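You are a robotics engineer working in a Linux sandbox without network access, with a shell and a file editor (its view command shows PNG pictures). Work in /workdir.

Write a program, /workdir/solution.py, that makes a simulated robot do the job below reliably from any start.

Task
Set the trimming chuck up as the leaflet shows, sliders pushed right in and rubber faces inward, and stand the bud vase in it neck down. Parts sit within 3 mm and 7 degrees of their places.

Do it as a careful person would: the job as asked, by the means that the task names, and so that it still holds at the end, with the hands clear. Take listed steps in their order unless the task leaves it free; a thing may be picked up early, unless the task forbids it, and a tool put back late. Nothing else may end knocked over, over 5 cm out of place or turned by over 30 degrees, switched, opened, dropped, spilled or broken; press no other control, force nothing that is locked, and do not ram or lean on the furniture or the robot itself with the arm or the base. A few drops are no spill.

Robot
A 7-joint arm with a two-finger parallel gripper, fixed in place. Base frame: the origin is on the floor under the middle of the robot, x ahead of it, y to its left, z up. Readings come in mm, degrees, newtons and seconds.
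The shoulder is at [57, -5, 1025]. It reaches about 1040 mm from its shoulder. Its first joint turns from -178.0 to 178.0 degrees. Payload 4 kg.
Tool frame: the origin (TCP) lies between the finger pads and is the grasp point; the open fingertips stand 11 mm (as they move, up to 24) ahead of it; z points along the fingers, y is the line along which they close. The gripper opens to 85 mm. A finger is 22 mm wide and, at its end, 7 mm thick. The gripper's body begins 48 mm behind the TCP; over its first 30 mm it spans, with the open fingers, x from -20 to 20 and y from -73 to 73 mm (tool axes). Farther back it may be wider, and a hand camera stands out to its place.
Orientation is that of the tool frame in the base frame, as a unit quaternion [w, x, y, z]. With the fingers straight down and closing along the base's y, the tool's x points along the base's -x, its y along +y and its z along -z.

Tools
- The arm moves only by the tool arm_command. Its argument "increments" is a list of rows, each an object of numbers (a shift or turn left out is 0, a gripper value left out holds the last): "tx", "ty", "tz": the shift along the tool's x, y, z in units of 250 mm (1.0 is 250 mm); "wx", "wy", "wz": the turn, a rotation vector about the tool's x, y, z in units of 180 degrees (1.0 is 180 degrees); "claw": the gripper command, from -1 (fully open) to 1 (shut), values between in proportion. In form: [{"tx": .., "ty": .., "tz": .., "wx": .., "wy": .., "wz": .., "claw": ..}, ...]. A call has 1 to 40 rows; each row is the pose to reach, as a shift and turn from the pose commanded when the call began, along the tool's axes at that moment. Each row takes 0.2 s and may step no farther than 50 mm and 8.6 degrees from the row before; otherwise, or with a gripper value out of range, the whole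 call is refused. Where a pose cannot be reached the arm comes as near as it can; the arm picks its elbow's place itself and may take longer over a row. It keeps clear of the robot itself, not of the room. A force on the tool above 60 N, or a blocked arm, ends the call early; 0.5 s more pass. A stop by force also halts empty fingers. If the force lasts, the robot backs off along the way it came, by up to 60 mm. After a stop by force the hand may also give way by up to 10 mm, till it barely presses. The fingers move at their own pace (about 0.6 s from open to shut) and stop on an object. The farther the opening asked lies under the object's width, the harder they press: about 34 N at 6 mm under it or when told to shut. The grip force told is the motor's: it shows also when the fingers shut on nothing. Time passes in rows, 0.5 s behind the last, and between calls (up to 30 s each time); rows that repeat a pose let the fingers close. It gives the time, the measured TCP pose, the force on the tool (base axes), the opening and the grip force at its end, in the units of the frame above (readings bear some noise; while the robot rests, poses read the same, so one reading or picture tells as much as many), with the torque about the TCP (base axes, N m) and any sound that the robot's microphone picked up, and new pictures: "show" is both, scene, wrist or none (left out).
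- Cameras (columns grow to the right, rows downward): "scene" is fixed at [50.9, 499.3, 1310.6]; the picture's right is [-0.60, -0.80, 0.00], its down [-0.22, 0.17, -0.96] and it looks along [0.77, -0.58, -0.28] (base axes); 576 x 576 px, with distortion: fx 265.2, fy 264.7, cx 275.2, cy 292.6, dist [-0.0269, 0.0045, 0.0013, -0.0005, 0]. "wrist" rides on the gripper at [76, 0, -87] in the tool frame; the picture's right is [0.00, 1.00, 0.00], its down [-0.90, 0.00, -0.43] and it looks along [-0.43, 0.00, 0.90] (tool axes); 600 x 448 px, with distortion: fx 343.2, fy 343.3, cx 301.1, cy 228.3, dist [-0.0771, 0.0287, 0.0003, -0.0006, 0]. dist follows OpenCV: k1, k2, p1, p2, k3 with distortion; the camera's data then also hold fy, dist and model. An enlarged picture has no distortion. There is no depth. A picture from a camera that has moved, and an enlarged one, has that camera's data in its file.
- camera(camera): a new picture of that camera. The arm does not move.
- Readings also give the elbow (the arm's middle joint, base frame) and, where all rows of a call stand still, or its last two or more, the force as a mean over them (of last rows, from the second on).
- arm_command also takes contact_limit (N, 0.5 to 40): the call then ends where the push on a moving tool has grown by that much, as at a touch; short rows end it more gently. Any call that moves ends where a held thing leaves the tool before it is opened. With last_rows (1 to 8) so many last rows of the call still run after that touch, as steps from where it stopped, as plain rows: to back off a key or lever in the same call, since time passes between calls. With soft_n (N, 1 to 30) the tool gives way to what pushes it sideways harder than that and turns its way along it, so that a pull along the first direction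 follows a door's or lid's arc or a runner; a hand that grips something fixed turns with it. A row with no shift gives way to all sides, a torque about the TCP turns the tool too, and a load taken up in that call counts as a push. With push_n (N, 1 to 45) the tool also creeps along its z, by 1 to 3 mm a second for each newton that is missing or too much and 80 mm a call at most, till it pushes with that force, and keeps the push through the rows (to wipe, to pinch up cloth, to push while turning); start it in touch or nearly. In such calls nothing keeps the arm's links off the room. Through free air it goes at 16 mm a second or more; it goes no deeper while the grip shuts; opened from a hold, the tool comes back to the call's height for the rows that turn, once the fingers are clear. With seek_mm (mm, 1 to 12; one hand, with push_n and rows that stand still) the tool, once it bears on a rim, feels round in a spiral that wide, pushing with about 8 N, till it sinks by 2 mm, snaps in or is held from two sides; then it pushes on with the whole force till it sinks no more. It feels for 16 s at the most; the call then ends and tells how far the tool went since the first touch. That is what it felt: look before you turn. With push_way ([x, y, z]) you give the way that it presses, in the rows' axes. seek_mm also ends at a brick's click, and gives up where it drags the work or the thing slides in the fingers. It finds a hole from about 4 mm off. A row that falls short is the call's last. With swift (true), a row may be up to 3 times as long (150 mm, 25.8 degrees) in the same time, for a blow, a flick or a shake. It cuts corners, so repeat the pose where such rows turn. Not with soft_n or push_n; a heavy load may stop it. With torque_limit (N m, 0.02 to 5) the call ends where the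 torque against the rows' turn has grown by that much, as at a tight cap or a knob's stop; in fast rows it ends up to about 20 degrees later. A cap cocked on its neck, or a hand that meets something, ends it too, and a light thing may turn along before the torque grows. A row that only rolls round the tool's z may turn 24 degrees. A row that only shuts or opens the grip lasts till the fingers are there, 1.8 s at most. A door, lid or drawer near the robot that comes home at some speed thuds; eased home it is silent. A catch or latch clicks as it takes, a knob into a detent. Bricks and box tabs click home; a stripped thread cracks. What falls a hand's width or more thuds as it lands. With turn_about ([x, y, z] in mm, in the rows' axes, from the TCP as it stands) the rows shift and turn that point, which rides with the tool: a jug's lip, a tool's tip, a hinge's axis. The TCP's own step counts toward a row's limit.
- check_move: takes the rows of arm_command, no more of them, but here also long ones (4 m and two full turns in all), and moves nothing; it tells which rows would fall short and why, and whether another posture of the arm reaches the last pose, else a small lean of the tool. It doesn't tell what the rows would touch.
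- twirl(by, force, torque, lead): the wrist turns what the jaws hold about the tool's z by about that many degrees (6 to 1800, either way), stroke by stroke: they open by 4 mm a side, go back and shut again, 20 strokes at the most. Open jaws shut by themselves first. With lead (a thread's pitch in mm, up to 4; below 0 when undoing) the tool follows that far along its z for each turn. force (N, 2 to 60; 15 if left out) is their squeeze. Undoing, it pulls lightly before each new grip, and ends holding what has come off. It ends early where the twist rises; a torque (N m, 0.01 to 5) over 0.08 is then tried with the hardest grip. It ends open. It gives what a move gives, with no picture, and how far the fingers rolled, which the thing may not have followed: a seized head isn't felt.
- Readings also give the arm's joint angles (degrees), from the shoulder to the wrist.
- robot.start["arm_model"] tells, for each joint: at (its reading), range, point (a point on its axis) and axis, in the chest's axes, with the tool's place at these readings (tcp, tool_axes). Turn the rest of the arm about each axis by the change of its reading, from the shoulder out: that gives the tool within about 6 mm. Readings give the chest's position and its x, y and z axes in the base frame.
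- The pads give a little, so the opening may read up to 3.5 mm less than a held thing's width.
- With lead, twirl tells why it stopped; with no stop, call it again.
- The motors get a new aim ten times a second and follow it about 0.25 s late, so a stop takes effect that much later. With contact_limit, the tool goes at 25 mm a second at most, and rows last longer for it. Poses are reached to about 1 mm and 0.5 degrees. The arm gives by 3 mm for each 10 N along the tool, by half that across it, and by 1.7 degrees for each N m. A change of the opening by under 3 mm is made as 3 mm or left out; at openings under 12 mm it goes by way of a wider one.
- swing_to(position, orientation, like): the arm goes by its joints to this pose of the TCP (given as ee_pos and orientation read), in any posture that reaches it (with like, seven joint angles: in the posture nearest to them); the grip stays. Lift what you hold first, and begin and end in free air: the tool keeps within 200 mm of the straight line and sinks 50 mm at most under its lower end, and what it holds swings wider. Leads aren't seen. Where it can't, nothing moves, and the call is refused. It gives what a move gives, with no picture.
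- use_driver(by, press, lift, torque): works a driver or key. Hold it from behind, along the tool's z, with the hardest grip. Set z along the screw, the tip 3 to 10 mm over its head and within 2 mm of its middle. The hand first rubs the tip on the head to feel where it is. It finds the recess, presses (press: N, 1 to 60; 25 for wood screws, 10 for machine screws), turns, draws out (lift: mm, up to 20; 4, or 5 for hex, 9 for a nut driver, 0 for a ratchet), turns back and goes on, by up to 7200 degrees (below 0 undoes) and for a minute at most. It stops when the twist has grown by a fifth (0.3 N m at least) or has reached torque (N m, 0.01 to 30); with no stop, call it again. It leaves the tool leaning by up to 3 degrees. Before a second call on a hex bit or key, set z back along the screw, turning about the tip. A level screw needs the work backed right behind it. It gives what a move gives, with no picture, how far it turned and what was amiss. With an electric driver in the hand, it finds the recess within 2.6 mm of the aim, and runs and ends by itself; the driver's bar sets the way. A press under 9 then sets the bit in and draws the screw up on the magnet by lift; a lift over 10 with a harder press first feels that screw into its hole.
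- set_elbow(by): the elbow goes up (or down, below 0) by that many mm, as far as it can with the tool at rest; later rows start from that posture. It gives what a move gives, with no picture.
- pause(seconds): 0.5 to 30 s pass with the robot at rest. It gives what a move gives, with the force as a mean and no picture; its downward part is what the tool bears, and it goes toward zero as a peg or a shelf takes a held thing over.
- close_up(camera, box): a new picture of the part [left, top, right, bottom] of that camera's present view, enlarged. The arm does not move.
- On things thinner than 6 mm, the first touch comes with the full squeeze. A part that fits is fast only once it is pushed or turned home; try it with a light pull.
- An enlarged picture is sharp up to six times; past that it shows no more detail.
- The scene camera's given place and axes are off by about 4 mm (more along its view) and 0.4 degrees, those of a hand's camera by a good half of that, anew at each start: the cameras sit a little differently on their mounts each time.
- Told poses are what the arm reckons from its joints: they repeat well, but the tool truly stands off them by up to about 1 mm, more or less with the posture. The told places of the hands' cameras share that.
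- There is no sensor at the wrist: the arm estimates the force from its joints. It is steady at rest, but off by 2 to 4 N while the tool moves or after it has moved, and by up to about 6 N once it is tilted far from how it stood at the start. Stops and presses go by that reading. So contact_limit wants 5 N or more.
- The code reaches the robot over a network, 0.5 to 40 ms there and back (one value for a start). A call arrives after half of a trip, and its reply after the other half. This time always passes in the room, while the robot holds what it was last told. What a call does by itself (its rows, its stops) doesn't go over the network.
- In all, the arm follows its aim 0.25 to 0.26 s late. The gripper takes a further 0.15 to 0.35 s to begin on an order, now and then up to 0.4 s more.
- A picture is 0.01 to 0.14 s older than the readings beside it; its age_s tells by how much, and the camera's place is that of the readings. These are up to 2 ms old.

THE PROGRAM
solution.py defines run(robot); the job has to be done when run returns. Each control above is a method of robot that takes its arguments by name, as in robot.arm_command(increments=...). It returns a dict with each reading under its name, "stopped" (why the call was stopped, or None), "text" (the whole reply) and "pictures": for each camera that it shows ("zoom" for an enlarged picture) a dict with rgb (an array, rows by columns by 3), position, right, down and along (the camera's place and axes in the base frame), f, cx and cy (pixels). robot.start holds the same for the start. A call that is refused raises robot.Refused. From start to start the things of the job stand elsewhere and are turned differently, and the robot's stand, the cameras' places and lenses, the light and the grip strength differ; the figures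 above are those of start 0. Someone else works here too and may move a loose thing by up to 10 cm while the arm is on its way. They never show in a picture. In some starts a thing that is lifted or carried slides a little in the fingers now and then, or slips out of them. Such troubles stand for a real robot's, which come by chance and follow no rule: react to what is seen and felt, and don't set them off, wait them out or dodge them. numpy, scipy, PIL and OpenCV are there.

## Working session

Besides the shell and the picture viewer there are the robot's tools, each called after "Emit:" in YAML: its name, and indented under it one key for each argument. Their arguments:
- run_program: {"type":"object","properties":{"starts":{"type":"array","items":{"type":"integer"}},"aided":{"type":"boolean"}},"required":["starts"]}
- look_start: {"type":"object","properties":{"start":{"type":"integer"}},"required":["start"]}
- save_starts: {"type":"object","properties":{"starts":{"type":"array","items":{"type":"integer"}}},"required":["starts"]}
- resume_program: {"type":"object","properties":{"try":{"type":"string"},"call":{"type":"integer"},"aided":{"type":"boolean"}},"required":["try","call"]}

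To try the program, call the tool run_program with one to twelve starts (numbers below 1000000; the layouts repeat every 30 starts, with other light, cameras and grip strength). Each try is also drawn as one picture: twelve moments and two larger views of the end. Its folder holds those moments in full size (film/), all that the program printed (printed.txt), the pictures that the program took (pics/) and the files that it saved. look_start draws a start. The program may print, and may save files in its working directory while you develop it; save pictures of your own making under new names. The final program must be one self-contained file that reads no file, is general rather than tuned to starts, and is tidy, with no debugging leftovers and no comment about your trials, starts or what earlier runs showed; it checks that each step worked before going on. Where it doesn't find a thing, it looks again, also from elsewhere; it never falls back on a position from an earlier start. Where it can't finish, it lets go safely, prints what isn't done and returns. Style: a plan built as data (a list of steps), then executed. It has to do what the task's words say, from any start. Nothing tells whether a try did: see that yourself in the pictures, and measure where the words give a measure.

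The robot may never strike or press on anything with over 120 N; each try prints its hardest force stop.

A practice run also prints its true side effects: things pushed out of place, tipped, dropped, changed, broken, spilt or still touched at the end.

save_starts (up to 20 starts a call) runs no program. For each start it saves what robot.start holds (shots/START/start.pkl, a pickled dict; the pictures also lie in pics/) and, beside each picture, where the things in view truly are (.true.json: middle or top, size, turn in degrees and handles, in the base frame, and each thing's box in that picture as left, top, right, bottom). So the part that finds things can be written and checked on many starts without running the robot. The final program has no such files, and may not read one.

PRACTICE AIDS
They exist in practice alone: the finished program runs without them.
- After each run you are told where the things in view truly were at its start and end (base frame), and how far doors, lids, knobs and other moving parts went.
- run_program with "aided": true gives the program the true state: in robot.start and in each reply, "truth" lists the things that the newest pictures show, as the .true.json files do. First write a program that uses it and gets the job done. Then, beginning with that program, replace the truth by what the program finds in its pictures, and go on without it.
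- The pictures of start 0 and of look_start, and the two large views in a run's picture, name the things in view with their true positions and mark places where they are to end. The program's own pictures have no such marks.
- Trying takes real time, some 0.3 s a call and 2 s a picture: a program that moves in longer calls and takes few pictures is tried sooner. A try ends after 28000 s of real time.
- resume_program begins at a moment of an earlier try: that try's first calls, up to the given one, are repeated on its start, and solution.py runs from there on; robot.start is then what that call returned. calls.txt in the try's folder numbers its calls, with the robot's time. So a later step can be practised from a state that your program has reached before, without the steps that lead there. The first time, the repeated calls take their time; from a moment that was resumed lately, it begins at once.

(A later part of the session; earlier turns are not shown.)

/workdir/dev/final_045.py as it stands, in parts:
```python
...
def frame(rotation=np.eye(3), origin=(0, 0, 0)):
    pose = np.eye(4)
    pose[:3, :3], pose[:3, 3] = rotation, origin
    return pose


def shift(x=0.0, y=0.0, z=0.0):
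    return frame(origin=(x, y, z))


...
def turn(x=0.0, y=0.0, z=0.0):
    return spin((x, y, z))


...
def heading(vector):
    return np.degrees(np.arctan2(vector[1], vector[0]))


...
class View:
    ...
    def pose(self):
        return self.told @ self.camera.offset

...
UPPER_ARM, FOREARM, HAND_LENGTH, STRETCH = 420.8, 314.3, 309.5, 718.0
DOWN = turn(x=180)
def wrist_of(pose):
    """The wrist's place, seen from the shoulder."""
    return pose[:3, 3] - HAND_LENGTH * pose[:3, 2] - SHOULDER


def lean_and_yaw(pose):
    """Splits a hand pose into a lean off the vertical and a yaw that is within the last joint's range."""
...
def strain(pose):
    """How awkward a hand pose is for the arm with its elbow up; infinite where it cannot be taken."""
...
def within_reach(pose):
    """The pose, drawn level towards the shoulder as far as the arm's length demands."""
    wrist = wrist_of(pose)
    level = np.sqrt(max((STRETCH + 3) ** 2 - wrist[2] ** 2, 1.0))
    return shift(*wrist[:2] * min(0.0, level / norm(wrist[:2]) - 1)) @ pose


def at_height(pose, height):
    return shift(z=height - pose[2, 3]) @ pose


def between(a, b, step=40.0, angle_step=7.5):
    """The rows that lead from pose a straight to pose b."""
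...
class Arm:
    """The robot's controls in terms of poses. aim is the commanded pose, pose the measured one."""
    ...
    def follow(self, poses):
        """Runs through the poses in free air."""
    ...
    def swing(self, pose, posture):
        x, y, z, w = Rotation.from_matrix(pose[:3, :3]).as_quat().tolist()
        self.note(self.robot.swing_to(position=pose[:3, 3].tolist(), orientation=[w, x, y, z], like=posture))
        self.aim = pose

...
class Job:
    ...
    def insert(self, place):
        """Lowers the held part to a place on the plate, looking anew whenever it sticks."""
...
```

```bash
cd /workdir; cat dev/src/6_planner.py; ls runs/048_start244; cat runs/048_start244/printed.txt; sed -n 120,200p runs/048_start244/calls.txt | cut -c1-160
```

```text
# ------------------------------------------------------------------------------------- planning

PICK_HOVER, PLACE_HOVER, VASE_HOVER = 55.0, 34.0, 100.0
LIFT = 40.0                                     # how high a part is carried over the bare table
OPENING = 15.0                                  # how much wider than a part the fingers open
DRAG = 65.0                                     # how far a hemmed-in part is drawn
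WAY_ROOM = 14.0                                 # how far a travelling hand keeps above what lies under it
FINGER_ROOM = 2.4                               # how far the fingers keep above what lies under them


def skin(boxes, spacing):
    """Points all over the faces of some boxes."""
    points = []
    for corners in boxes:
        low, high = corners.min(0), corners.max(0)
        grid = np.array(list(product(*(np.linspace(a, b, int((b - a) / spacing) + 2) for a, b in zip(low, high)))))
        points.append(grid[(np.isclose(grid, low) | np.isclose(grid, high)).any(1)])
    return np.vstack(points)


@lru_cache(maxsize=None)
def hand_skin(*gaps):
    """Points on the fingers, at each of these openings, and on the rest of the hand."""
    return skin([b for gap in gaps for b in finger_boxes(gap)], 9), skin(palm_boxes(max(gaps)), 18)


@dataclass(eq=False)
class Grasp:
    pose: np.ndarray        # of the TCP, in the part's frame
    width: int
    cost: float


def pinches(shape, pose, width):
    """Whether the pads cover enough of a part, with the TCP at this pose in the part's frame."""
    pad = apply(pose, np.mgrid[-10.5:11, 0:1, -37.5:0].reshape(3, -1).T + (0, 0, fingertip(width)))
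    return ((pad > shape.corners.min(0)) & (pad < shape.corners.max(0))).all(1).sum() > 50


@lru_cache(maxsize=None)
def grasps_of(shape):
    grasps = []
    for rank, (direction, width, point, bites) in enumerate(shape.holds):
        boxes = finger_boxes(width + 1) + palm_boxes(width)
        for side, pitch, (shallow, bite) in product((0, 180), range(-180, 180, 15), enumerate(bites)):
            pose = shift(*point) @ turn(z=direction + side) @ DOWN @ turn(y=pitch) @ shift(z=bite - fingertip(width))
            part = apply(inv(pose), np.vstack([shape.points, shape.corners]))
            in_the_way = (((part > b.min(0)) & (part < b.max(0))).all(1).any() for b in boxes)
            if pinches(shape, pose, width) and not any(in_the_way):
                grasps.append(Grasp(pose, width, 1.2 * rank + 0.35 * shallow))
    return grasps


def fingertips_at(point):
    """Poses of the shut fingers, turned and leaning in many ways, with their lowest edge or their middle at a point."""
    leans = [(0, 0)] + [(side * pitch, side * 11) for pitch in (0, 15, 30, 45) for side in (1, -1)]
    return [shift(*point) @ yaw @ DOWN @ turn(y=pitch) @ shift(edge, 0, -fingertip(0))
            for yaw, (pitch, edge) in product(yaws(24), leans)]


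def shoves():
    """Poses of the shut fingers a little behind a slider, in the slider's frame."""
    poses = []
    for yaw, pitch in product(yaws(4), range(-60, 61, 15)):
        pose = yaw @ DOWN @ turn(y=pitch) @ shift(z=-fingertip(0))
        poses.append(shift(36 + 8 * abs(pose[0, 1]), 0, 19 - apply(pose, hand_skin(0)[0])[:, 2].min()) @ pose)
    return poses


class Space:
    """The heights of all that stands on the table, widened by a small, a middling and a large margin.

    failed holds hand poses that led to trouble; like ones cost more, so that a new try differs.
    """

    def __init__(self, ground, things, failed):
        heights, self.failed = ground.copy(), failed
        for thing in things:
            for corners, _ in thing.shape.pieces:
                corners, area = apply(thing.pose, corners), np.zeros(ground.shape, np.uint8)
                fill(area, cells(corners), 1)
                heights[area > 0] = np.maximum(heights[area > 0], corners[:, 2].max())
        self.tight, self.fair, self.roomy = (cv2.dilate(heights, disc(cells_wide)) for cells_wide in (1, 3, 6))

    @staticmethod
    def headroom(heights, points):
        column, row = np.clip(cells(points).round().astype(int), 0, np.subtract(GRID_SIZE, 1)).T
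        return (points[:, 2] - heights[row, column]).min()

    def site_cost(self, hand, width, hover, room=FINGER_ROOM):
        """How hard it is to come straight down to this hand pose, and to work the fingers there."""
        if hand[2, 2] > 0.05 or abs(hand[2, 1]) > 0.5:
            return np.inf
        cost = max(strain(hand), strain(shift(z=hover) @ hand))
        if cost == np.inf:
            return cost
        fingers, palm = (apply(hand, points) for points in hand_skin(width, width + OPENING))
        if self.headroom(self.tight, fingers) < room or self.headroom(self.fair, palm) < 2 * room:
            return np.inf
        lean = np.degrees(np.arccos(min(1.0, -hand[2, 2])))
        cost += sum(norm(hand[:3, 3] - pose[:3, 3]) < 20 and norm(hand[:3, :3] - pose[:3, :3]) < 0.25
                    for pose in self.failed)
        return (cost + lean / 40 + max(0.0, lean - 50) / 8 + 1.0 * (self.headroom(self.roomy, palm) < 15)
                + 0.8 * (self.headroom(self.fair, fingers) < room) + 0.3 * (self.headroom(self.roomy, fingers) < room))

    def sites(self, thing, grasps, hover):
        """For each grasp its cost at this thing, and the best of the thing's like poses to use."""
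        poses = [thing.pose @ like for like in thing.shape.likes]
        costs = np.array([[self.site_cost(pose @ g.pose, g.width, hover) for g in grasps] for pose in poses])
        return costs.min(0), [poses[k] for k in costs.argmin(0)]

    def clear_height(self, poses, points, height):
        """The least height of the TCP, from this one up, at which points on the hand pass clear at all the poses."""
        while height < 1200:
            lack = WAY_ROOM - min(self.headroom(self.roomy, apply(within_reach(at_height(pose, height)), points))
                                  for pose in poses)
            if lack <= 0:
                return height
            height += min(lack + 1, 25)
        raise Trouble('there is no clear way for the hand')

    def route(self, start, goal, gap, load):
        """Rows from start to goal that rise only where needed; load holds points of a carried part."""
        points, stations = np.vstack([*hand_skin(round(gap)), load]), [start] + between(start, goal, 36)
        needs = [self.clear_height([a] + between(a, b, 12, 3), points, min(start[2, 3], b[2, 3]))
                 for a, b in zip(stations, stations[1:])]
        heights = np.maximum([start[2, 3]] + needs, needs + [goal[2, 3]])
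        heights = np.minimum(np.maximum.accumulate(heights), np.maximum.accumulate(heights[::-1])[::-1])
        corners = [start, *map(at_height, stations, heights), goal]
        rows = [row for a, b in zip(corners, corners[1:]) if max(apart(a, b)) > 0.5 for row in between(a, b, 44, 7.9)]
        return [within_reach(row) for row in rows] or [goal]

    def drag(self, part, top):
        """The best way to draw a part into the open by its top: its cost, the hand's pose and the shift."""
        points = apply(part.pose, np.vstack([part.shape.corners, part.shape.points]))
        crowding = cv2.GaussianBlur(np.clip(self.tight - points[:, 2].min(), 0, 100) + 100 * ~top, (0, 0), 30 / CELL)
        hands = [(self.site_cost(hand, 0, PICK_HOVER, 0), hand) for hand in fingertips_at(part.summit)]
        hands = sorted((pair for pair in hands if pair[0] < np.inf), key=lambda pair: pair[0])
        options = [(np.inf, None, None)]
        for yaw in yaws(18):
            way, stages = DRAG * yaw[:3, 0], (0.3, 0.55, 0.8, 1)
            end = tuple(cells(part.middle + way).round().astype(int)[::-1])
            if top[end] and all(self.headroom(self.tight, points + u * way) > -3 for u in stages):
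                free = (pair for pair in hands
                        if all(self.site_cost(shift(*u * way) @ pair[1], 0, 0, 0) < np.inf for u in stages))
                cost, hand = next(free, (np.inf, None))
                options.append((cost + crowding[end] / 2, hand, way))
        return min(options, key=lambda option: option[0])

    def parking(self, shape, bare, level, near):
        """The middles of free patches of the table where a part may be set down, the best first."""
        room = cv2.distanceTransform((bare & (self.tight < level + 1)).astype(np.uint8), cv2.DIST_L2, 5) * CELL
        awkward = np.maximum(0, abs(norm(CELL_PLACES - SHOULDER[:2], axis=2) - 510) - 90)
        merit = (np.minimum(room, shape.radius + 55) - 0.5 * awkward - 1000 * (room < shape.radius + 6)
                 - 0.02 * norm(CELL_PLACES - near[:2], axis=2))
        while True:
            spot = peak_place(merit)
            yield shift(*spot, level)
            merit -= 200 * (norm(CELL_PLACES - spot, axis=2) < 80)


def rough_grasps(thing):
    """Grasps round a thing's middle that need not be square to its faces."""
    grasps, level_axis = [], thing.pose[:3, abs(thing.pose[2, :3]).argmin()]
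    for yaw, pitch, bite, aside in product(yaws(24), range(-45, 46, 15), (8, 2, -1, -4), (0, -9, 9)):
        pose = inv(thing.pose) @ shift(*thing.middle) @ turn(z=heading(level_axis)) @ yaw @ DOWN @ turn(y=pitch)
        width = round(np.ptp(thing.shape.corners @ pose[:3, 1]))
        skew = np.degrees(np.arccos(min(1.0, abs(pose[:3, 1]).max())))
        pose = pose @ shift(aside, 0, bite - fingertip(width))
        if width + OPENING <= 85 and pinches(thing.shape, pose, width):
            grasps.append(Grasp(pose, width, skew / 20 + (8 - bite) / 10 + abs(aside) / 9))
    return grasps


@dataclass(eq=False)
class Move:
    thing: Thing            # what to take, in that one of its like poses that the grasp refers to
    grasp: Grasp
    direct: bool            # whether it can go straight to its goal, or is first set down for a better grip
    park: Thing = None      # how to set it down, if that matters


calls.txt
film
film.png
pics
printed.txt
solution.py
Trouble: stopped in row 7: the held thing left the tool; the commanded pose is now the measured one.
Trouble: stopped in row 1: the held thing left the tool; the commanded pose is now the measured one.
Trouble: a pose is out of reach.
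Trouble: a pose is out of reach.
Trouble: a pose is out of reach.
Trouble: a pose is out of reach.
Trouble: a pose is out of reach.
Trouble: a pose is out of reach.
Trouble: a pose is out of reach.
Trouble: a pose is out of reach.
Trouble: a pose is out of reach.
Not done: stand a rod in slider 1; stand a rod in slider 2; stand a rod in slider 3; put a jaw on rod 1, rubber face inward; put a jaw on rod 2, rubber face inward; put a jaw on rod 3, rubber face inward; stand the vase neck down between the jaws
120 202.9 s arm_command
121 203.0 s camera
122 204.9 s arm_command
123 204.9 s camera
124 206.3 s arm_command
125 206.3 s camera
126 208.8 s arm_command
127 208.8 s camera
128 210.0 s arm_command
129 210.0 s camera
130 214.2 s arm_command
131 214.3 s close_up
132 218.4 s arm_command
133 218.4 s close_up
134 222.3 s arm_command
135 222.4 s close_up
136 225.5 s arm_command
137 225.6 s close_up
138 230.6 s arm_command
139 230.6 s close_up
140 241.4 s arm_command
141 241.4 s close_up
142 243.4 s swing_to
143 247.2 s arm_command
144 247.2 s close_up
145 252.8 s arm_command
146 252.8 s close_up
147 256.1 s arm_command
148 257.4 s set_elbow
149 259.9 s arm_command
150 260.0 s close_up
151 261.0 s arm_command
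152 263.3 s arm_command
153 264.6 s arm_command
154 264.6 s close_up
155 265.6 s arm_command
156 270.9 s arm_command
157 271.0 s close_up
158 271.0 s close_up
159 272.1 s arm_command
160 274.5 s arm_command
161 275.4 s arm_command
162 278.2 s arm_command
163 279.1 s arm_command
164 280.4 s arm_command
165 281.5 s arm_command
166 281.5 s close_up
167 283.1 s arm_command
168 287.2 s arm_command
169 287.2 s camera
170 289.0 s set_elbow
171 290.2 s arm_command
172 290.2 s camera
173 298.4 s swing_to
174 300.6 s arm_command
175 300.6 s camera
176 302.2 s set_elbow
177 303.3 s arm_command
178 303.4 s camera
179 304.2 s swing_to
180 306.0 s arm_command
181 306.0 s camera
182 307.3 s set_elbow
183 308.4 s arm_command
184 308.4 s camera
185 310.2 s set_elbow
186 312.3 s arm_command
187 312.3 s close_up
188 320.2 s swing_to
189 323.4 s arm_command
190 324.2 s arm_command
191 324.9 s arm_command
192 325.6 s arm_command
193 326.4 s set_elbow
194 330.2 s arm_command
195 330.2 s camera
196 332.7 s set_elbow
197 333.9 s arm_command
198 333.9 s camera
199 335.3 s set_elbow
200 337.3 s arm_command
```

```bash
cd /workdir; cp solution.py dev/final_045.py; cat > solution.py <<'E'
def run(robot):
    s = robot.start
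    print({k: s[k] for k in s if k in ('ee_pos','orientation','joint angles','elbow','text')})
    try:
        print(robot.start['arm_model'])
    except Exception as e:
        print('no model', e)
E
```

```text
(no output)
```

Emit:
resume_program:
  try: "048_start244"
  call: 140

```text
start 244: the program ran to its end; ended at 241 s after 0 calls; force stops 0; side effects: none; picture: runs/049_start244/film.png
truly, at the start (base frame, mm): chuck plate middle [637.0, 165.0, 753.0], turned -94.0 degrees; chuck slider middle [448.0, 389.0, 758.0], turned 65.0 degrees; square rod middle [462.0, 4.0, 781.0], turned -98.0 degrees; chuck jaw middle [418.0, 163.0, 754.0], turned -56.0 degrees; chuck slider middle [687.0, 337.0, 758.0], turned 142.0 degrees; square rod middle [457.0, -32.0, 781.0], turned -98.0 degrees; chuck jaw middle [471.0, 333.0, 754.0], turned -147.0 degrees; chuck slider middle [619.0, 372.0, 758.0], turned 156.0 degrees; square rod middle [452.0, -67.0, 781.0], turned -98.0 degrees; chuck jaw middle [551.0, 328.0, 754.0], turned -114.0 degrees; upturned bud vase middle [586.0, -32.0, 793.0], turned -145.0 degrees; red thumb nut middle [560.0, -315.0, 876.0], turned -90.0 degrees; rod block middle [457.0, -32.0, 752.0], turned -98.0 degrees; bisque collar middle [645.0, -40.0, 755.0], turned -90.0 degrees; torn screen middle [650.0, -220.0, 760.0], turned -90.0 degrees; brush bridge middle [560.0, -400.0, 853.0], turned -90.0 degrees
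truly, at the end (base frame, mm): chuck plate middle [637.0, 165.0, 753.0], turned -94.0 degrees; chuck slider middle [580.0, 169.0, 770.0], turned -4.0 degrees; square rod middle [462.0, 4.0, 781.0], turned -98.0 degrees; chuck jaw middle [418.0, 163.0, 754.0], turned -56.0 degrees; chuck slider middle [439.0, -254.0, 756.0], turned -147.0 degrees; square rod middle [457.0, -32.0, 781.0], turned -98.0 degrees; chuck jaw middle [471.0, 333.0, 754.0], turned -147.0 degrees; chuck slider middle [668.0, 211.0, 770.0], turned -124.0 degrees; square rod middle [452.0, -67.0, 781.0], turned -98.0 degrees; chuck jaw middle [551.0, 328.0, 754.0], turned -114.0 degrees; upturned bud vase middle [586.0, -32.0, 793.0], turned -145.0 degrees; red thumb nut middle [560.0, -315.0, 876.0], turned -90.0 degrees; rod block middle [457.0, -32.0, 752.0], turned -98.0 degrees; brush bridge middle [560.0, -400.0, 853.0], turned -90.0 degrees; new screen middle [560.0, -400.0, 827.0], turned -90.0 degrees; strainer stand middle [560.0, -400.0, 811.0], turned -90.0 degrees
{'text': "clock: 241.4\nee_pos: [358.4, -202.9, 969.6]\norientation: [0.065, 0.933, -0.288, 0.206]\nft_force: [0.3, 0.4, 0.9]\nmoment: [-0.08, 0.08, 0.11]\nfinger_gap: 85.1\ngrasp_force: 0.0\njoint angles: [-4.0, -3.4, 29.1, 131.3, 4.8, 26.8, -4.8]\nelbow: [38.0, -4.9, 1445.1]\njoints allow a turn about the tool's z of: [170.0, -250.0]\nchest position: [-0.0, 0.1, 1025.0]\nchest axes: [[1.0, 0.0, 0.0], [0.0, 1.0, 0.0], [0.0, 0.0, 1.0]]", 'ee_pos': [358.4, -202.9, 969.6], 'orientation': [0.065, 0.933, -0.288, 0.206], 'joint angles': [-4.0, -3.4, 29.1, 131.3, 4.8, 26.8, -4.8], 'elbow': [38.0, -4.9, 1445.1]}
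{'at': [15.21, 17.75, 35.04, 83.47, -10.12, 82.11, -160.11], 'range': [[-175.0, 175.0], [-126.0, 126.0], [-175.0, 175.0], [2.0, 145.0], [-175.0, 175.0], [-117.0, 117.0], [-175.0, 175.0]], 'point': [[60.0, 0.0, -128.4], [61.4, -5.2, 0.0], [125.0, 5.5, 200.4], [188.9, 28.3, 399.6], [384.9, -36.2, 369.4], [483.5, -71.9, 354.5], [483.1, -71.7, 187.1]], 'axis': [[0.0, 0.0, 1.0], [-0.2624, 0.965, 0.0], [-0.2942, -0.08, -0.9524], [0.3127, 0.9336, -0.1751], [-0.9307, 0.338, 0.1398], [0.3412, 0.94, -0.001], [0.0027, 0.0001, 1.0]], 'slides': [False, False, False, False, False, False, False], 'tcp': [482.7, -71.7, 45.0], 'tool_axes': [[-1.0, 0.0011, 0.0027], [0.0011, 1.0, -0.0001], [-0.0027, -0.0001, -1.0]]}
```

Emit:
resume_program:
  try: "048_start244"
  call: 142

```text
start 244: the program ran to its end; ended at 243 s after 0 calls; force stops 0; side effects: none; picture: runs/050_start244/film.png
truly, at the start (base frame, mm): chuck plate middle [637.0, 165.0, 753.0], turned -94.0 degrees; chuck slider middle [448.0, 389.0, 758.0], turned 65.0 degrees; square rod middle [462.0, 4.0, 781.0], turned -98.0 degrees; chuck jaw middle [418.0, 163.0, 754.0], turned -56.0 degrees; chuck slider middle [687.0, 337.0, 758.0], turned 142.0 degrees; square rod middle [457.0, -32.0, 781.0], turned -98.0 degrees; chuck jaw middle [471.0, 333.0, 754.0], turned -147.0 degrees; chuck slider middle [619.0, 372.0, 758.0], turned 156.0 degrees; square rod middle [452.0, -67.0, 781.0], turned -98.0 degrees; chuck jaw middle [551.0, 328.0, 754.0], turned -114.0 degrees; upturned bud vase middle [586.0, -32.0, 793.0], turned -145.0 degrees; red thumb nut middle [560.0, -315.0, 876.0], turned -90.0 degrees; rod block middle [457.0, -32.0, 752.0], turned -98.0 degrees; bisque collar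 middle [645.0, -40.0, 755.0], turned -90.0 degrees; torn screen middle [650.0, -220.0, 760.0], turned -90.0 degrees; brush bridge middle [560.0, -400.0, 853.0], turned -90.0 degrees
truly, at the end (base frame, mm): chuck plate middle [637.0, 165.0, 753.0], turned -94.0 degrees; chuck slider middle [580.0, 169.0, 770.0], turned -4.0 degrees; square rod middle [462.0, 4.0, 781.0], turned -98.0 degrees; chuck jaw middle [418.0, 163.0, 754.0], turned -56.0 degrees; chuck slider middle [439.0, -254.0, 756.0], turned -147.0 degrees; square rod middle [457.0, -32.0, 781.0], turned -98.0 degrees; chuck jaw middle [471.0, 333.0, 754.0], turned -147.0 degrees; chuck slider middle [668.0, 211.0, 770.0], turned -124.0 degrees; square rod middle [452.0, -67.0, 781.0], turned -98.0 degrees; chuck jaw middle [551.0, 328.0, 754.0], turned -114.0 degrees; upturned bud vase middle [586.0, -32.0, 793.0], turned -145.0 degrees; red thumb nut middle [560.0, -315.0, 876.0], turned -90.0 degrees; rod block middle [457.0, -32.0, 752.0], turned -98.0 degrees; brush bridge middle [560.0, -400.0, 853.0], turned -90.0 degrees; new screen middle [560.0, -400.0, 827.0], turned -90.0 degrees; strainer stand middle [560.0, -400.0, 811.0], turned -90.0 degrees
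{'text': 'clock: 243.4\nee_pos: [358.4, -202.9, 969.6]\norientation: [0.065, 0.933, -0.288, 0.205]\nft_force: [0.5, -0.3, 1.0]\nmoment: [-0.12, 0.07, 0.2]\nfinger_gap: 85.1\ngrasp_force: 0.0\njoint angles: [-26.7, -2.4, 7.3, 130.7, 1.2, 26.8, -1.2]\nelbow: [42.0, 3.1, 1445.1]\nchest position: [-0.0, 0.1, 1025.0]\nchest axes: [[1.0, 0.0, 0.0], [0.0, 1.0, 0.0], [0.0, 0.0, 1.0]]', 'ee_pos': [358.4, -202.9, 969.6], 'orientation': [0.065, 0.933, -0.288, 0.205], 'joint angles': [-26.7, -2.4, 7.3, 130.7, 1.2, 26.8, -1.2], 'elbow': [42.0, 3.1, 1445.1]}
{'at': [15.21, 17.75, 35.04, 83.47, -10.12, 82.11, -160.11], 'range': [[-175.0, 175.0], [-126.0, 126.0], [-175.0, 175.0], [2.0, 145.0], [-175.0, 175.0], [-117.0, 117.0], [-175.0, 175.0]], 'point': [[60.0, 0.0, -128.4], [61.4, -5.2, 0.0], [125.0, 5.5, 200.4], [188.9, 28.3, 399.6], [384.9, -36.2, 369.4], [483.5, -71.9, 354.5], [483.1, -71.7, 187.1]], 'axis': [[0.0, 0.0, 1.0], [-0.2624, 0.965, 0.0], [-0.2942, -0.08, -0.9524], [0.3127, 0.9336, -0.1751], [-0.9307, 0.338, 0.1398], [0.3412, 0.94, -0.001], [0.0027, 0.0001, 1.0]], 'slides': [False, False, False, False, False, False, False], 'tcp': [482.7, -71.7, 45.0], 'tool_axes': [[-1.0, 0.0011, 0.0027], [0.0011, 1.0, -0.0001], [-0.0027, -0.0001, -1.0]]}
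```

Emit:
resume_program:
  try: "048_start244"
  call: 168

```text
start 244: the program ran to its end; ended at 287 s after 0 calls; force stops 0; side effects: none; picture: runs/051_start244/film.png
truly, at the start (base frame, mm): chuck plate middle [637.0, 165.0, 753.0], turned -94.0 degrees; chuck slider middle [448.0, 389.0, 758.0], turned 65.0 degrees; square rod middle [462.0, 4.0, 781.0], turned -98.0 degrees; chuck jaw middle [418.0, 163.0, 754.0], turned -56.0 degrees; chuck slider middle [687.0, 337.0, 758.0], turned 142.0 degrees; square rod middle [457.0, -32.0, 781.0], turned -98.0 degrees; chuck jaw middle [471.0, 333.0, 754.0], turned -147.0 degrees; chuck slider middle [619.0, 372.0, 758.0], turned 156.0 degrees; square rod middle [452.0, -67.0, 781.0], turned -98.0 degrees; chuck jaw middle [551.0, 328.0, 754.0], turned -114.0 degrees; upturned bud vase middle [586.0, -32.0, 793.0], turned -145.0 degrees; red thumb nut middle [560.0, -315.0, 876.0], turned -90.0 degrees; rod block middle [457.0, -32.0, 752.0], turned -98.0 degrees; bisque collar middle [645.0, -40.0, 755.0], turned -90.0 degrees; torn screen middle [650.0, -220.0, 760.0], turned -90.0 degrees; brush bridge middle [560.0, -400.0, 853.0], turned -90.0 degrees
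truly, at the end (base frame, mm): chuck plate middle [637.0, 165.0, 753.0], turned -94.0 degrees; chuck slider middle [580.0, 169.0, 770.0], turned -4.0 degrees; square rod middle [462.0, 4.0, 781.0], turned -98.0 degrees; chuck jaw middle [418.0, 163.0, 754.0], turned -56.0 degrees; chuck slider middle [661.0, 114.0, 770.0], turned 115.0 degrees; square rod middle [457.0, -32.0, 781.0], turned -98.0 degrees; chuck jaw middle [471.0, 333.0, 754.0], turned -147.0 degrees; chuck slider middle [668.0, 211.0, 770.0], turned -124.0 degrees; square rod middle [452.0, -67.0, 781.0], turned -98.0 degrees; chuck jaw middle [551.0, 328.0, 754.0], turned -114.0 degrees; upturned bud vase middle [586.0, -32.0, 793.0], turned -145.0 degrees; red thumb nut middle [560.0, -315.0, 876.0], turned -90.0 degrees; rod block middle [457.0, -32.0, 752.0], turned -98.0 degrees; brush bridge middle [560.0, -400.0, 853.0], turned -90.0 degrees; bisque collar middle [645.0, -40.0, 755.0], turned -90.0 degrees; new screen middle [560.0, -400.0, 827.0], turned -90.0 degrees
{'text': "clock: 286.9\nee_pos: [456.0, -113.6, 1122.7]\norientation: [0.022, 0.978, -0.119, 0.172]\nft_force: [0.5, 0.3, -0.6]\nmoment: [-0.07, 0.07, 0.04]\nfinger_gap: 85.1\ngrasp_force: 0.0\njoint angles: [-88.8, 25.0, -102.4, 95.3, -145.6, -72.9, 149.9]\nelbow: [51.0, -172.9, 1409.1]\njoints allow a turn about the tool's z of: [350.0, -60.0]\nchest position: [-0.0, 0.1, 1025.0]\nchest axes: [[1.0, 0.0, 0.0], [0.0, 1.0, 0.0], [0.0, 0.0, 1.0]]", 'ee_pos': [456.0, -113.6, 1122.7], 'orientation': [0.022, 0.978, -0.119, 0.172], 'joint angles': [-88.8, 25.0, -102.4, 95.3, -145.6, -72.9, 149.9], 'elbow': [51.0, -172.9, 1409.1]}
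{'at': [15.21, 17.75, 35.04, 83.47, -10.12, 82.11, -160.11], 'range': [[-175.0, 175.0], [-126.0, 126.0], [-175.0, 175.0], [2.0, 145.0], [-175.0, 175.0], [-117.0, 117.0], [-175.0, 175.0]], 'point': [[60.0, 0.0, -128.4], [61.4, -5.2, 0.0], [125.0, 5.5, 200.4], [188.9, 28.3, 399.6], [384.9, -36.2, 369.4], [483.5, -71.9, 354.5], [483.1, -71.7, 187.1]], 'axis': [[0.0, 0.0, 1.0], [-0.2624, 0.965, 0.0], [-0.2942, -0.08, -0.9524], [0.3127, 0.9336, -0.1751], [-0.9307, 0.338, 0.1398], [0.3412, 0.94, -0.001], [0.0027, 0.0001, 1.0]], 'slides': [False, False, False, False, False, False, False], 'tcp': [482.7, -71.7, 45.0], 'tool_axes': [[-1.0, 0.0011, 0.0027], [0.0011, 1.0, -0.0001], [-0.0027, -0.0001, -1.0]]}
```

Emit:
resume_program:
  try: "048_start244"
  call: 189

```text
start 244: the program ran to its end; ended at 323 s after 0 calls; force stops 0; side effects: none; picture: runs/052_start244/film.png
truly, at the start (base frame, mm): chuck plate middle [637.0, 165.0, 753.0], turned -94.0 degrees; chuck slider middle [448.0, 389.0, 758.0], turned 65.0 degrees; square rod middle [462.0, 4.0, 781.0], turned -98.0 degrees; chuck jaw middle [418.0, 163.0, 754.0], turned -56.0 degrees; chuck slider middle [687.0, 337.0, 758.0], turned 142.0 degrees; square rod middle [457.0, -32.0, 781.0], turned -98.0 degrees; chuck jaw middle [471.0, 333.0, 754.0], turned -147.0 degrees; chuck slider middle [619.0, 372.0, 758.0], turned 156.0 degrees; square rod middle [452.0, -67.0, 781.0], turned -98.0 degrees; chuck jaw middle [551.0, 328.0, 754.0], turned -114.0 degrees; upturned bud vase middle [586.0, -32.0, 793.0], turned -145.0 degrees; red thumb nut middle [560.0, -315.0, 876.0], turned -90.0 degrees; rod block middle [457.0, -32.0, 752.0], turned -98.0 degrees; bisque collar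 middle [645.0, -40.0, 755.0], turned -90.0 degrees; torn screen middle [650.0, -220.0, 760.0], turned -90.0 degrees; brush bridge middle [560.0, -400.0, 853.0], turned -90.0 degrees
truly, at the end (base frame, mm): chuck plate middle [637.0, 165.0, 753.0], turned -94.0 degrees; chuck slider middle [580.0, 169.0, 770.0], turned -4.0 degrees; square rod middle [462.0, 4.0, 781.0], turned -98.0 degrees; chuck jaw middle [418.0, 163.0, 754.0], turned -56.0 degrees; chuck slider middle [661.0, 114.0, 770.0], turned 115.0 degrees; square rod middle [457.0, -32.0, 781.0], turned -98.0 degrees; chuck jaw middle [471.0, 333.0, 754.0], turned -147.0 degrees; chuck slider middle [668.0, 211.0, 770.0], turned -124.0 degrees; square rod middle [452.0, -67.0, 781.0], turned -98.0 degrees; chuck jaw middle [551.0, 328.0, 754.0], turned -114.0 degrees; upturned bud vase middle [586.0, -32.0, 793.0], turned -145.0 degrees; bisque collar middle [645.0, -40.0, 755.0], turned -90.0 degrees; rod block middle [457.0, -32.0, 752.0], turned -98.0 degrees; leaflet middle [879.0, 176.0, 873.0], turned -89.0 degrees; torn screen middle [650.0, -220.0, 760.0], turned -90.0 degrees
{'text': "clock: 323.3\nee_pos: [581.8, 150.8, 988.0]\norientation: [0.038, 0.83, 0.542, 0.128]\nft_force: [0.0, -2.3, 0.2]\nmoment: [0.39, 0.08, 0.13]\nfinger_gap: 85.1\ngrasp_force: 0.0\njoint angles: [-17.4, 77.0, -120.0, 87.6, -89.3, -111.5, 175.2]\nelbow: [446.0, -135.9, 1125.1]\nout of reach, approached as far as the arm can: row 10 (row 10: joint 7 at its end (1 is at the shoulder); short by 3.0 mm and 3.0 degrees)\njoints allow a turn about the tool's z of: [350.0, 0.0]\nchest position: [-0.0, 0.1, 1025.0]\nchest axes: [[1.0, 0.0, 0.0], [0.0, 1.0, 0.0], [0.0, 0.0, 1.0]]", 'ee_pos': [581.8, 150.8, 988.0], 'orientation':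 [0.038, 0.83, 0.542, 0.128], 'joint angles': [-17.4, 77.0, -120.0, 87.6, -89.3, -111.5, 175.2], 'elbow': [446.0, -135.9, 1125.1]}
{'at': [15.21, 17.75, 35.04, 83.47, -10.12, 82.11, -160.11], 'range': [[-175.0, 175.0], [-126.0, 126.0], [-175.0, 175.0], [2.0, 145.0], [-175.0, 175.0], [-117.0, 117.0], [-175.0, 175.0]], 'point': [[60.0, 0.0, -128.4], [61.4, -5.2, 0.0], [125.0, 5.5, 200.4], [188.9, 28.3, 399.6], [384.9, -36.2, 369.4], [483.5, -71.9, 354.5], [483.1, -71.7, 187.1]], 'axis': [[0.0, 0.0, 1.0], [-0.2624, 0.965, 0.0], [-0.2942, -0.08, -0.9524], [0.3127, 0.9336, -0.1751], [-0.9307, 0.338, 0.1398], [0.3412, 0.94, -0.001], [0.0027, 0.0001, 1.0]], 'slides': [False, False, False, False, False, False, False], 'tcp': [482.7, -71.7, 45.0], 'tool_axes': [[-1.0, 0.0011, 0.0027], [0.0011, 1.0, -0.0001], [-0.0027, -0.0001, -1.0]]}
```

```bash
cd /workdir; cat > solution.py <<'E'
def run(robot):
    s = robot.start
    print({k: s[k] for k in s if k in ('ee_pos','orientation','joint angles','elbow')})
E
```

```text
(no output)
```

Emit:
resume_program:
  try: "048_start244"
  call: 147

```text
start 244: the program ran to its end; ended at 256 s after 0 calls; force stops 0; side effects: none; picture: runs/053_start244/film.png
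truly, at the start (base frame, mm): chuck plate middle [637.0, 165.0, 753.0], turned -94.0 degrees; chuck slider middle [448.0, 389.0, 758.0], turned 65.0 degrees; square rod middle [462.0, 4.0, 781.0], turned -98.0 degrees; chuck jaw middle [418.0, 163.0, 754.0], turned -56.0 degrees; chuck slider middle [687.0, 337.0, 758.0], turned 142.0 degrees; square rod middle [457.0, -32.0, 781.0], turned -98.0 degrees; chuck jaw middle [471.0, 333.0, 754.0], turned -147.0 degrees; chuck slider middle [619.0, 372.0, 758.0], turned 156.0 degrees; square rod middle [452.0, -67.0, 781.0], turned -98.0 degrees; chuck jaw middle [551.0, 328.0, 754.0], turned -114.0 degrees; upturned bud vase middle [586.0, -32.0, 793.0], turned -145.0 degrees; red thumb nut middle [560.0, -315.0, 876.0], turned -90.0 degrees; rod block middle [457.0, -32.0, 752.0], turned -98.0 degrees; bisque collar middle [645.0, -40.0, 755.0], turned -90.0 degrees; torn screen middle [650.0, -220.0, 760.0], turned -90.0 degrees; brush bridge middle [560.0, -400.0, 853.0], turned -90.0 degrees
truly, at the end (base frame, mm): chuck plate middle [637.0, 165.0, 753.0], turned -94.0 degrees; chuck slider middle [580.0, 169.0, 770.0], turned -4.0 degrees; square rod middle [462.0, 4.0, 781.0], turned -98.0 degrees; chuck jaw middle [418.0, 163.0, 754.0], turned -56.0 degrees; chuck slider middle [439.0, -254.0, 756.0], turned -147.0 degrees; square rod middle [457.0, -32.0, 781.0], turned -98.0 degrees; chuck jaw middle [471.0, 333.0, 754.0], turned -147.0 degrees; chuck slider middle [668.0, 211.0, 770.0], turned -124.0 degrees; square rod middle [452.0, -67.0, 781.0], turned -98.0 degrees; chuck jaw middle [551.0, 328.0, 754.0], turned -114.0 degrees; upturned bud vase middle [586.0, -32.0, 793.0], turned -145.0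 degrees; red thumb nut middle [560.0, -315.0, 876.0], turned -90.0 degrees; brush bridge middle [560.0, -400.0, 853.0], turned -90.0 degrees; new screen middle [560.0, -400.0, 827.0], turned -90.0 degrees; red thumb nut middle [560.0, -485.0, 876.0], turned -90.0 degrees; strainer stand middle [560.0, -400.0, 811.0], turned -90.0 degrees
{'ee_pos': [436.2, -259.7, 990.0], 'orientation': [0.001, -0.468, 0.884, -0.001], 'joint angles': [-11.8, 24.6, 33.9, 89.3, -14.3, 70.3, -76.1], 'elbow': [233.0, -43.0, 1405.9]}
```

Emit:
resume_program:
  try: "048_start244"
  call: 149

```text
start 244: the program ran to its end; ended at 260 s after 0 calls; force stops 0; side effects: none; picture: runs/054_start244/film.png
truly, at the start (base frame, mm): chuck plate middle [637.0, 165.0, 753.0], turned -94.0 degrees; chuck slider middle [448.0, 389.0, 758.0], turned 65.0 degrees; square rod middle [462.0, 4.0, 781.0], turned -98.0 degrees; chuck jaw middle [418.0, 163.0, 754.0], turned -56.0 degrees; chuck slider middle [687.0, 337.0, 758.0], turned 142.0 degrees; square rod middle [457.0, -32.0, 781.0], turned -98.0 degrees; chuck jaw middle [471.0, 333.0, 754.0], turned -147.0 degrees; chuck slider middle [619.0, 372.0, 758.0], turned 156.0 degrees; square rod middle [452.0, -67.0, 781.0], turned -98.0 degrees; chuck jaw middle [551.0, 328.0, 754.0], turned -114.0 degrees; upturned bud vase middle [586.0, -32.0, 793.0], turned -145.0 degrees; red thumb nut middle [560.0, -315.0, 876.0], turned -90.0 degrees; rod block middle [457.0, -32.0, 752.0], turned -98.0 degrees; bisque collar middle [645.0, -40.0, 755.0], turned -90.0 degrees; torn screen middle [650.0, -220.0, 760.0], turned -90.0 degrees; brush bridge middle [560.0, -400.0, 853.0], turned -90.0 degrees
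truly, at the end (base frame, mm): chuck plate middle [637.0, 165.0, 753.0], turned -94.0 degrees; chuck slider middle [580.0, 169.0, 770.0], turned -4.0 degrees; square rod middle [462.0, 4.0, 781.0], turned -98.0 degrees; chuck jaw middle [418.0, 163.0, 754.0], turned -56.0 degrees; chuck slider middle [439.0, -254.0, 756.0], turned -147.0 degrees; square rod middle [457.0, -32.0, 781.0], turned -98.0 degrees; chuck jaw middle [471.0, 333.0, 754.0], turned -147.0 degrees; chuck slider middle [668.0, 211.0, 770.0], turned -124.0 degrees; square rod middle [452.0, -67.0, 781.0], turned -98.0 degrees; chuck jaw middle [551.0, 328.0, 754.0], turned -114.0 degrees; upturned bud vase middle [586.0, -32.0, 793.0], turned -145.0 degrees; red thumb nut middle [560.0, -315.0, 876.0], turned -90.0 degrees; new screen middle [560.0, -400.0, 827.0], turned -90.0 degrees; brush bridge middle [560.0, -400.0, 853.0], turned -90.0 degrees; strainer stand middle [560.0, -400.0, 811.0], turned -90.0 degrees; torn screen middle [650.0, -220.0, 760.0], turned -90.0 degrees
{'ee_pos': [415.7, -266.9, 827.0], 'orientation': [0.367, -0.26, 0.887, 0.108], 'joint angles': [-63.6, 43.3, 3.7, 111.8, -62.2, 55.5, -29.9], 'elbow': [184.0, -260.9, 1331.1]}
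```

Emit:
resume_program:
  try: "048_start244"
  call: 156

```text
start 244: the program ran to its end; ended at 271 s after 0 calls; force stops 0; side effects: chuck slider is still touched; picture: runs/055_start244/film.png
truly, at the start (base frame, mm): chuck plate middle [637.0, 165.0, 753.0], turned -94.0 degrees; chuck slider middle [448.0, 389.0, 758.0], turned 65.0 degrees; square rod middle [462.0, 4.0, 781.0], turned -98.0 degrees; chuck jaw middle [418.0, 163.0, 754.0], turned -56.0 degrees; chuck slider middle [687.0, 337.0, 758.0], turned 142.0 degrees; square rod middle [457.0, -32.0, 781.0], turned -98.0 degrees; chuck jaw middle [471.0, 333.0, 754.0], turned -147.0 degrees; chuck slider middle [619.0, 372.0, 758.0], turned 156.0 degrees; square rod middle [452.0, -67.0, 781.0], turned -98.0 degrees; chuck jaw middle [551.0, 328.0, 754.0], turned -114.0 degrees; upturned bud vase middle [586.0, -32.0, 793.0], turned -145.0 degrees; red thumb nut middle [560.0, -315.0, 876.0], turned -90.0 degrees; rod block middle [457.0, -32.0, 752.0], turned -98.0 degrees; bisque collar middle [645.0, -40.0, 755.0], turned -90.0 degrees; torn screen middle [650.0, -220.0, 760.0], turned -90.0 degrees; brush bridge middle [560.0, -400.0, 853.0], turned -90.0 degrees
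truly, at the end (base frame, mm): chuck plate middle [637.0, 165.0, 753.0], turned -94.0 degrees; chuck slider middle [580.0, 169.0, 770.0], turned -4.0 degrees; square rod middle [462.0, 4.0, 781.0], turned -98.0 degrees; chuck jaw middle [418.0, 163.0, 754.0], turned -56.0 degrees; chuck slider middle [678.0, 77.0, 807.0], turned 115.0 degrees; square rod middle [457.0, -32.0, 781.0], turned -98.0 degrees; chuck jaw middle [471.0, 333.0, 754.0], turned -147.0 degrees; chuck slider middle [668.0, 211.0, 770.0], turned -124.0 degrees; square rod middle [452.0, -67.0, 781.0], turned -98.0 degrees; chuck jaw middle [551.0, 328.0, 754.0], turned -114.0 degrees; upturned bud vase middle [586.0, -32.0, 793.0], turned -145.0 degrees; bisque collar middle [645.0, -40.0, 755.0], turned -90.0 degrees; leaflet middle [879.0, 176.0, 873.0], turned -89.0 degrees; rod block middle [457.0, -32.0, 752.0], turned -98.0 degrees; torn screen middle [650.0, -220.0, 760.0], turned -90.0 degrees
{'ee_pos': [670.7, 91.6, 829.8], 'orientation': [0.204, 0.781, -0.493, 0.324], 'joint angles': [20.8, 58.6, -16.6, 73.1, -116.3, -72.8, 51.2], 'elbow': [397.0, 122.1, 1246.1]}
```

```bash
cd /workdir; cat > /tmp/b.py <<'E'
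import sys; sys.path.insert(0,'/workdir/dev')
from final_045 import *
def P(p,q):
    w,x,y,z=q; return frame(Rotation.from_quat([x,y,z,w]).as_matrix(), p)
a=P([415.7,-266.9,827.0],[0.367,-0.26,0.887,0.108]); b=P([670.7,91.6,829.8],[0.204,0.781,-0.493,0.324])
def bend(pose):
    wrist, fingers = wrist_of(pose), pose[:3, 2]
    span, level = norm(wrist), norm(wrist[:2])
    outward = np.r_[wrist[:2] / level, 0]
    slope = np.arctan2(wrist[2], level) - np.arccos((span ** 2 + FOREARM ** 2 - UPPER_ARM ** 2) / (2 * span * FOREARM))
    forearm = np.cos(slope) * outward + (0, 0, np.sin(slope))
    under = np.sin(slope) * outward - (0, 0, np.cos(slope))
    return np.degrees(np.arccos(np.clip(forearm @ fingers, -1, 1))), fingers@under, np.degrees(slope), level
for h in (830, 880):
  for p in [a]+between(a,b)[::2]:
    p=at_height(p,h); print(h, p[:3,3].round(), np.round(bend(p),2), lean_and_yaw(p)[0].round())
E
python3 /tmp/b.py
cat > solution.py <<'E'
def run(robot):
    s = robot.start
    print(s['joint angles'])
    try:
        r = robot.swing_to(position=s['ee_pos'], orientation=s['orientation'], like=[-20, 20, 0, 90, 0, 70, 0])
        print(r['text'])
    except robot.Refused as e:
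        print('refused', e)
E
```

```text
830 [ 416. -267.  830.] [ 5.3620e+01  4.0000e-01 -6.4590e+01  4.2172e+02] [ 24. -38.   0.]
830 [ 428. -250.  830.] [ 4.8490e+01  3.2000e-01 -6.6140e+01  4.0013e+02] [ 21. -37.   0.]
830 [ 452. -216.  830.] [ 3.8440e+01  1.5000e-01 -6.8530e+01  3.6231e+02] [ 15. -35.   0.]
830 [ 476. -182.  830.] [ 28.58  -0.   -69.81 334.8 ] [  9. -33.   0.]
830 [ 501. -147.  830.] [ 1.8760e+01 -1.1000e-01 -6.9790e+01  3.2145e+02] [  3. -32.   0.]
830 [ 525. -113.  830.] [ 9.6700e+00 -1.4000e-01 -6.8450e+01  3.2487e+02] [ -4. -30.   0.]
830 [549. -79. 830.] [ 8.5900e+00 -9.0000e-02 -6.5950e+01  3.4503e+02] [-10. -28.   0.]
830 [574. -45. 830.] [ 1.7880e+01  3.0000e-02 -6.2510e+01  3.7937e+02] [-16. -26.   0.]
830 [598. -11. 830.] [ 2.9030e+01  1.8000e-01 -5.8290e+01  4.2426e+02] [-22. -25.   0.]
830 [622.  23. 830.] [ 4.0620e+01  3.3000e-01 -5.3330e+01  4.7629e+02] [-28. -23.   0.]
830 [646.  57. 830.] [ 5.2500e+01  4.6000e-01 -4.7550e+01  5.3278e+02] [-34. -21.   0.]
830 [671.  92. 830.] [ 6.4800e+01  5.7000e-01 -4.0660e+01  5.9175e+02] [-41. -19.   0.]
880 [ 416. -267.  880.] [ 57.6    0.47 -57.08 421.72] [ 24. -38.   0.]
880 [ 428. -250.  880.] [ 52.3    0.41 -58.12 400.13] [ 21. -37.   0.]
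880 [ 452. -216.  880.] [ 4.1460e+01  2.7000e-01 -5.9490e+01  3.6231e+02] [ 15. -35.   0.]
880 [ 476. -182.  880.] [ 3.005e+01  1.500e-01 -5.990e+01  3.348e+02] [  9. -33.   0.]
880 [ 501. -147.  880.] [ 1.7900e+01  6.0000e-02 -5.9410e+01  3.2145e+02] [  3. -32.   0.]
880 [ 525. -113.  880.] [ 5.5800e+00  4.0000e-02 -5.8140e+01  3.2487e+02] [ -4. -30.   0.]
880 [549. -79. 880.] [ 8.4300e+00  8.0000e-02 -5.6220e+01  3.4503e+02] [-10. -28.   0.]
880 [574. -45. 880.] [ 2.0680e+01  1.8000e-01 -5.3650e+01  3.7937e+02] [-16. -26.   0.]
880 [598. -11. 880.] [ 3.2710e+01  3.0000e-01 -5.0380e+01  4.2426e+02] [-22. -25.   0.]
880 [622.  23. 880.] [ 4.4500e+01  4.2000e-01 -4.6320e+01  4.7629e+02] [-28. -23.   0.]
880 [646.  57. 880.] [ 5.6270e+01  5.3000e-01 -4.1350e+01  5.3278e+02] [-34. -21.   0.]
880 [671.  92. 880.] [ 68.3    0.6  -35.18 591.75] [-41. -19.   0.]
```

Emit:
resume_program:
  try: "048_start244"
  call: 168

```text
start 244: the program ran to its end; ended at 287 s after 1 calls; force stops 0; side effects: none; picture: runs/056_start244/film.png
truly, at the start (base frame, mm): chuck plate middle [637.0, 165.0, 753.0], turned -94.0 degrees; chuck slider middle [448.0, 389.0, 758.0], turned 65.0 degrees; square rod middle [462.0, 4.0, 781.0], turned -98.0 degrees; chuck jaw middle [418.0, 163.0, 754.0], turned -56.0 degrees; chuck slider middle [687.0, 337.0, 758.0], turned 142.0 degrees; square rod middle [457.0, -32.0, 781.0], turned -98.0 degrees; chuck jaw middle [471.0, 333.0, 754.0], turned -147.0 degrees; chuck slider middle [619.0, 372.0, 758.0], turned 156.0 degrees; square rod middle [452.0, -67.0, 781.0], turned -98.0 degrees; chuck jaw middle [551.0, 328.0, 754.0], turned -114.0 degrees; upturned bud vase middle [586.0, -32.0, 793.0], turned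 -145.0 degrees; red thumb nut middle [560.0, -315.0, 876.0], turned -90.0 degrees; rod block middle [457.0, -32.0, 752.0], turned -98.0 degrees; bisque collar middle [645.0, -40.0, 755.0], turned -90.0 degrees; torn screen middle [650.0, -220.0, 760.0], turned -90.0 degrees; brush bridge middle [560.0, -400.0, 853.0], turned -90.0 degrees
truly, at the end (base frame, mm): chuck plate middle [637.0, 165.0, 753.0], turned -94.0 degrees; chuck slider middle [580.0, 169.0, 770.0], turned -4.0 degrees; square rod middle [462.0, 4.0, 781.0], turned -98.0 degrees; chuck jaw middle [418.0, 163.0, 754.0], turned -56.0 degrees; chuck slider middle [661.0, 114.0, 770.0], turned 115.0 degrees; square rod middle [457.0, -32.0, 781.0], turned -98.0 degrees; chuck jaw middle [471.0, 333.0, 754.0], turned -147.0 degrees; chuck slider middle [668.0, 211.0, 770.0], turned -124.0 degrees; square rod middle [452.0, -67.0, 781.0], turned -98.0 degrees; chuck jaw middle [551.0, 328.0, 754.0], turned -114.0 degrees; upturned bud vase middle [586.0, -32.0, 793.0], turned -145.0 degrees; red thumb nut middle [560.0, -315.0, 876.0], turned -90.0 degrees; rod block middle [457.0, -32.0, 752.0], turned -98.0 degrees; brush bridge middle [560.0, -400.0, 853.0], turned -90.0 degrees; bisque collar middle [645.0, -40.0, 755.0], turned -90.0 degrees; new screen middle [560.0, -400.0, 827.0], turned -90.0 degrees
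[-88.8, 25.0, -102.4, 95.3, -145.6, -72.9, 149.9]
refused it found no way there; nothing moved
```

```bash
cd /workdir; (sed -n '1,/^# -* job$/p' dev/final_045.py; cat <<'E'
def run(robot):
    arm = Arm(robot)
    print(arm.joints, arm.aim[:3,3])
    arm.follow([within_reach(p) for p in between(arm.aim, at_height(arm.aim, 1120), 30)])
    print('risen', arm.joints)
    bearing = float(heading(wrist_of(arm.aim)))
    straight = turn(z=bearing) @ shift(680, 0, 1200) @ DOWN @ turn(y=65)
    print('strain', strain(straight))
    for name, like in (('direct', [bearing, 0, 0, 100, 0, 20, 0]), ('as is', None), ('then', [bearing, 0, 0, 100, 0, 20, 0])):
        try:
            arm.swing(straight, like or arm.joints)
            print(name, arm.joints)
        except robot.Refused as e:
            print(name, 'refused', e)
E
) > solution.py; grep -n "^# -" solution.py
```

```text
24:# ---------------------------------------------------------------------------------------- poses
69:# --------------------------------------------------------------------------------------- shapes
305:# --------------------------------------------------------------------------------------- vision
567:# -------------------------------------------------------------------------------------- finding
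883:# ---------------------------------------------------------------------------------------- reach
948:# ------------------------------------------------------------------------------------- planning
1130:# ------------------------------------------------------------------------------------------ arm
1220:# ------------------------------------------------------------------------------------------ job
```

Emit:
resume_program:
  try: "048_start244"
  call: 168

```text
start 244: the program crashed; ended at 287 s after 0 calls; force stops 0; side effects: none; picture: runs/057_start244/film.png
truly, at the start (base frame, mm): chuck plate middle [637.0, 165.0, 753.0], turned -94.0 degrees; chuck slider middle [448.0, 389.0, 758.0], turned 65.0 degrees; square rod middle [462.0, 4.0, 781.0], turned -98.0 degrees; chuck jaw middle [418.0, 163.0, 754.0], turned -56.0 degrees; chuck slider middle [687.0, 337.0, 758.0], turned 142.0 degrees; square rod middle [457.0, -32.0, 781.0], turned -98.0 degrees; chuck jaw middle [471.0, 333.0, 754.0], turned -147.0 degrees; chuck slider middle [619.0, 372.0, 758.0], turned 156.0 degrees; square rod middle [452.0, -67.0, 781.0], turned -98.0 degrees; chuck jaw middle [551.0, 328.0, 754.0], turned -114.0 degrees; upturned bud vase middle [586.0, -32.0, 793.0], turned -145.0 degrees; red thumb nut middle [560.0, -315.0, 876.0], turned -90.0 degrees; rod block middle [457.0, -32.0, 752.0], turned -98.0 degrees; bisque collar middle [645.0, -40.0, 755.0], turned -90.0 degrees; torn screen middle [650.0, -220.0, 760.0], turned -90.0 degrees; brush bridge middle [560.0, -400.0, 853.0], turned -90.0 degrees
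truly, at the end (base frame, mm): chuck plate middle [637.0, 165.0, 753.0], turned -94.0 degrees; chuck slider middle [580.0, 169.0, 770.0], turned -4.0 degrees; square rod middle [462.0, 4.0, 781.0], turned -98.0 degrees; chuck jaw middle [418.0, 163.0, 754.0], turned -56.0 degrees; chuck slider middle [661.0, 114.0, 770.0], turned 115.0 degrees; square rod middle [457.0, -32.0, 781.0], turned -98.0 degrees; chuck jaw middle [471.0, 333.0, 754.0], turned -147.0 degrees; chuck slider middle [668.0, 211.0, 770.0], turned -124.0 degrees; square rod middle [452.0, -67.0, 781.0], turned -98.0 degrees; chuck jaw middle [551.0, 328.0, 754.0], turned -114.0 degrees; upturned bud vase middle [586.0, -32.0, 793.0], turned -145.0 degrees; red thumb nut middle [560.0, -315.0, 876.0], turned -90.0 degrees; rod block middle [457.0, -32.0, 752.0], turned -98.0 degrees; brush bridge middle [560.0, -400.0, 853.0], turned -90.0 degrees; bisque collar middle [645.0, -40.0, 755.0], turned -90.0 degrees; new screen middle [560.0, -400.0, 827.0], turned -90.0 degrees
Traceback (most recent call last):
  File "solution.py", line 1222, in run
    arm = Arm(robot)
  File "solution.py", line 1139, in __init__
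    self.camera = Camera(inv(self.pose) @ picture_pose(robot.start['pictures']['wrist']))
                                                       ~~~~~~~~~~~~~~~~~~~~~~~^^^^^^^^^
KeyError: 'wrist'
```

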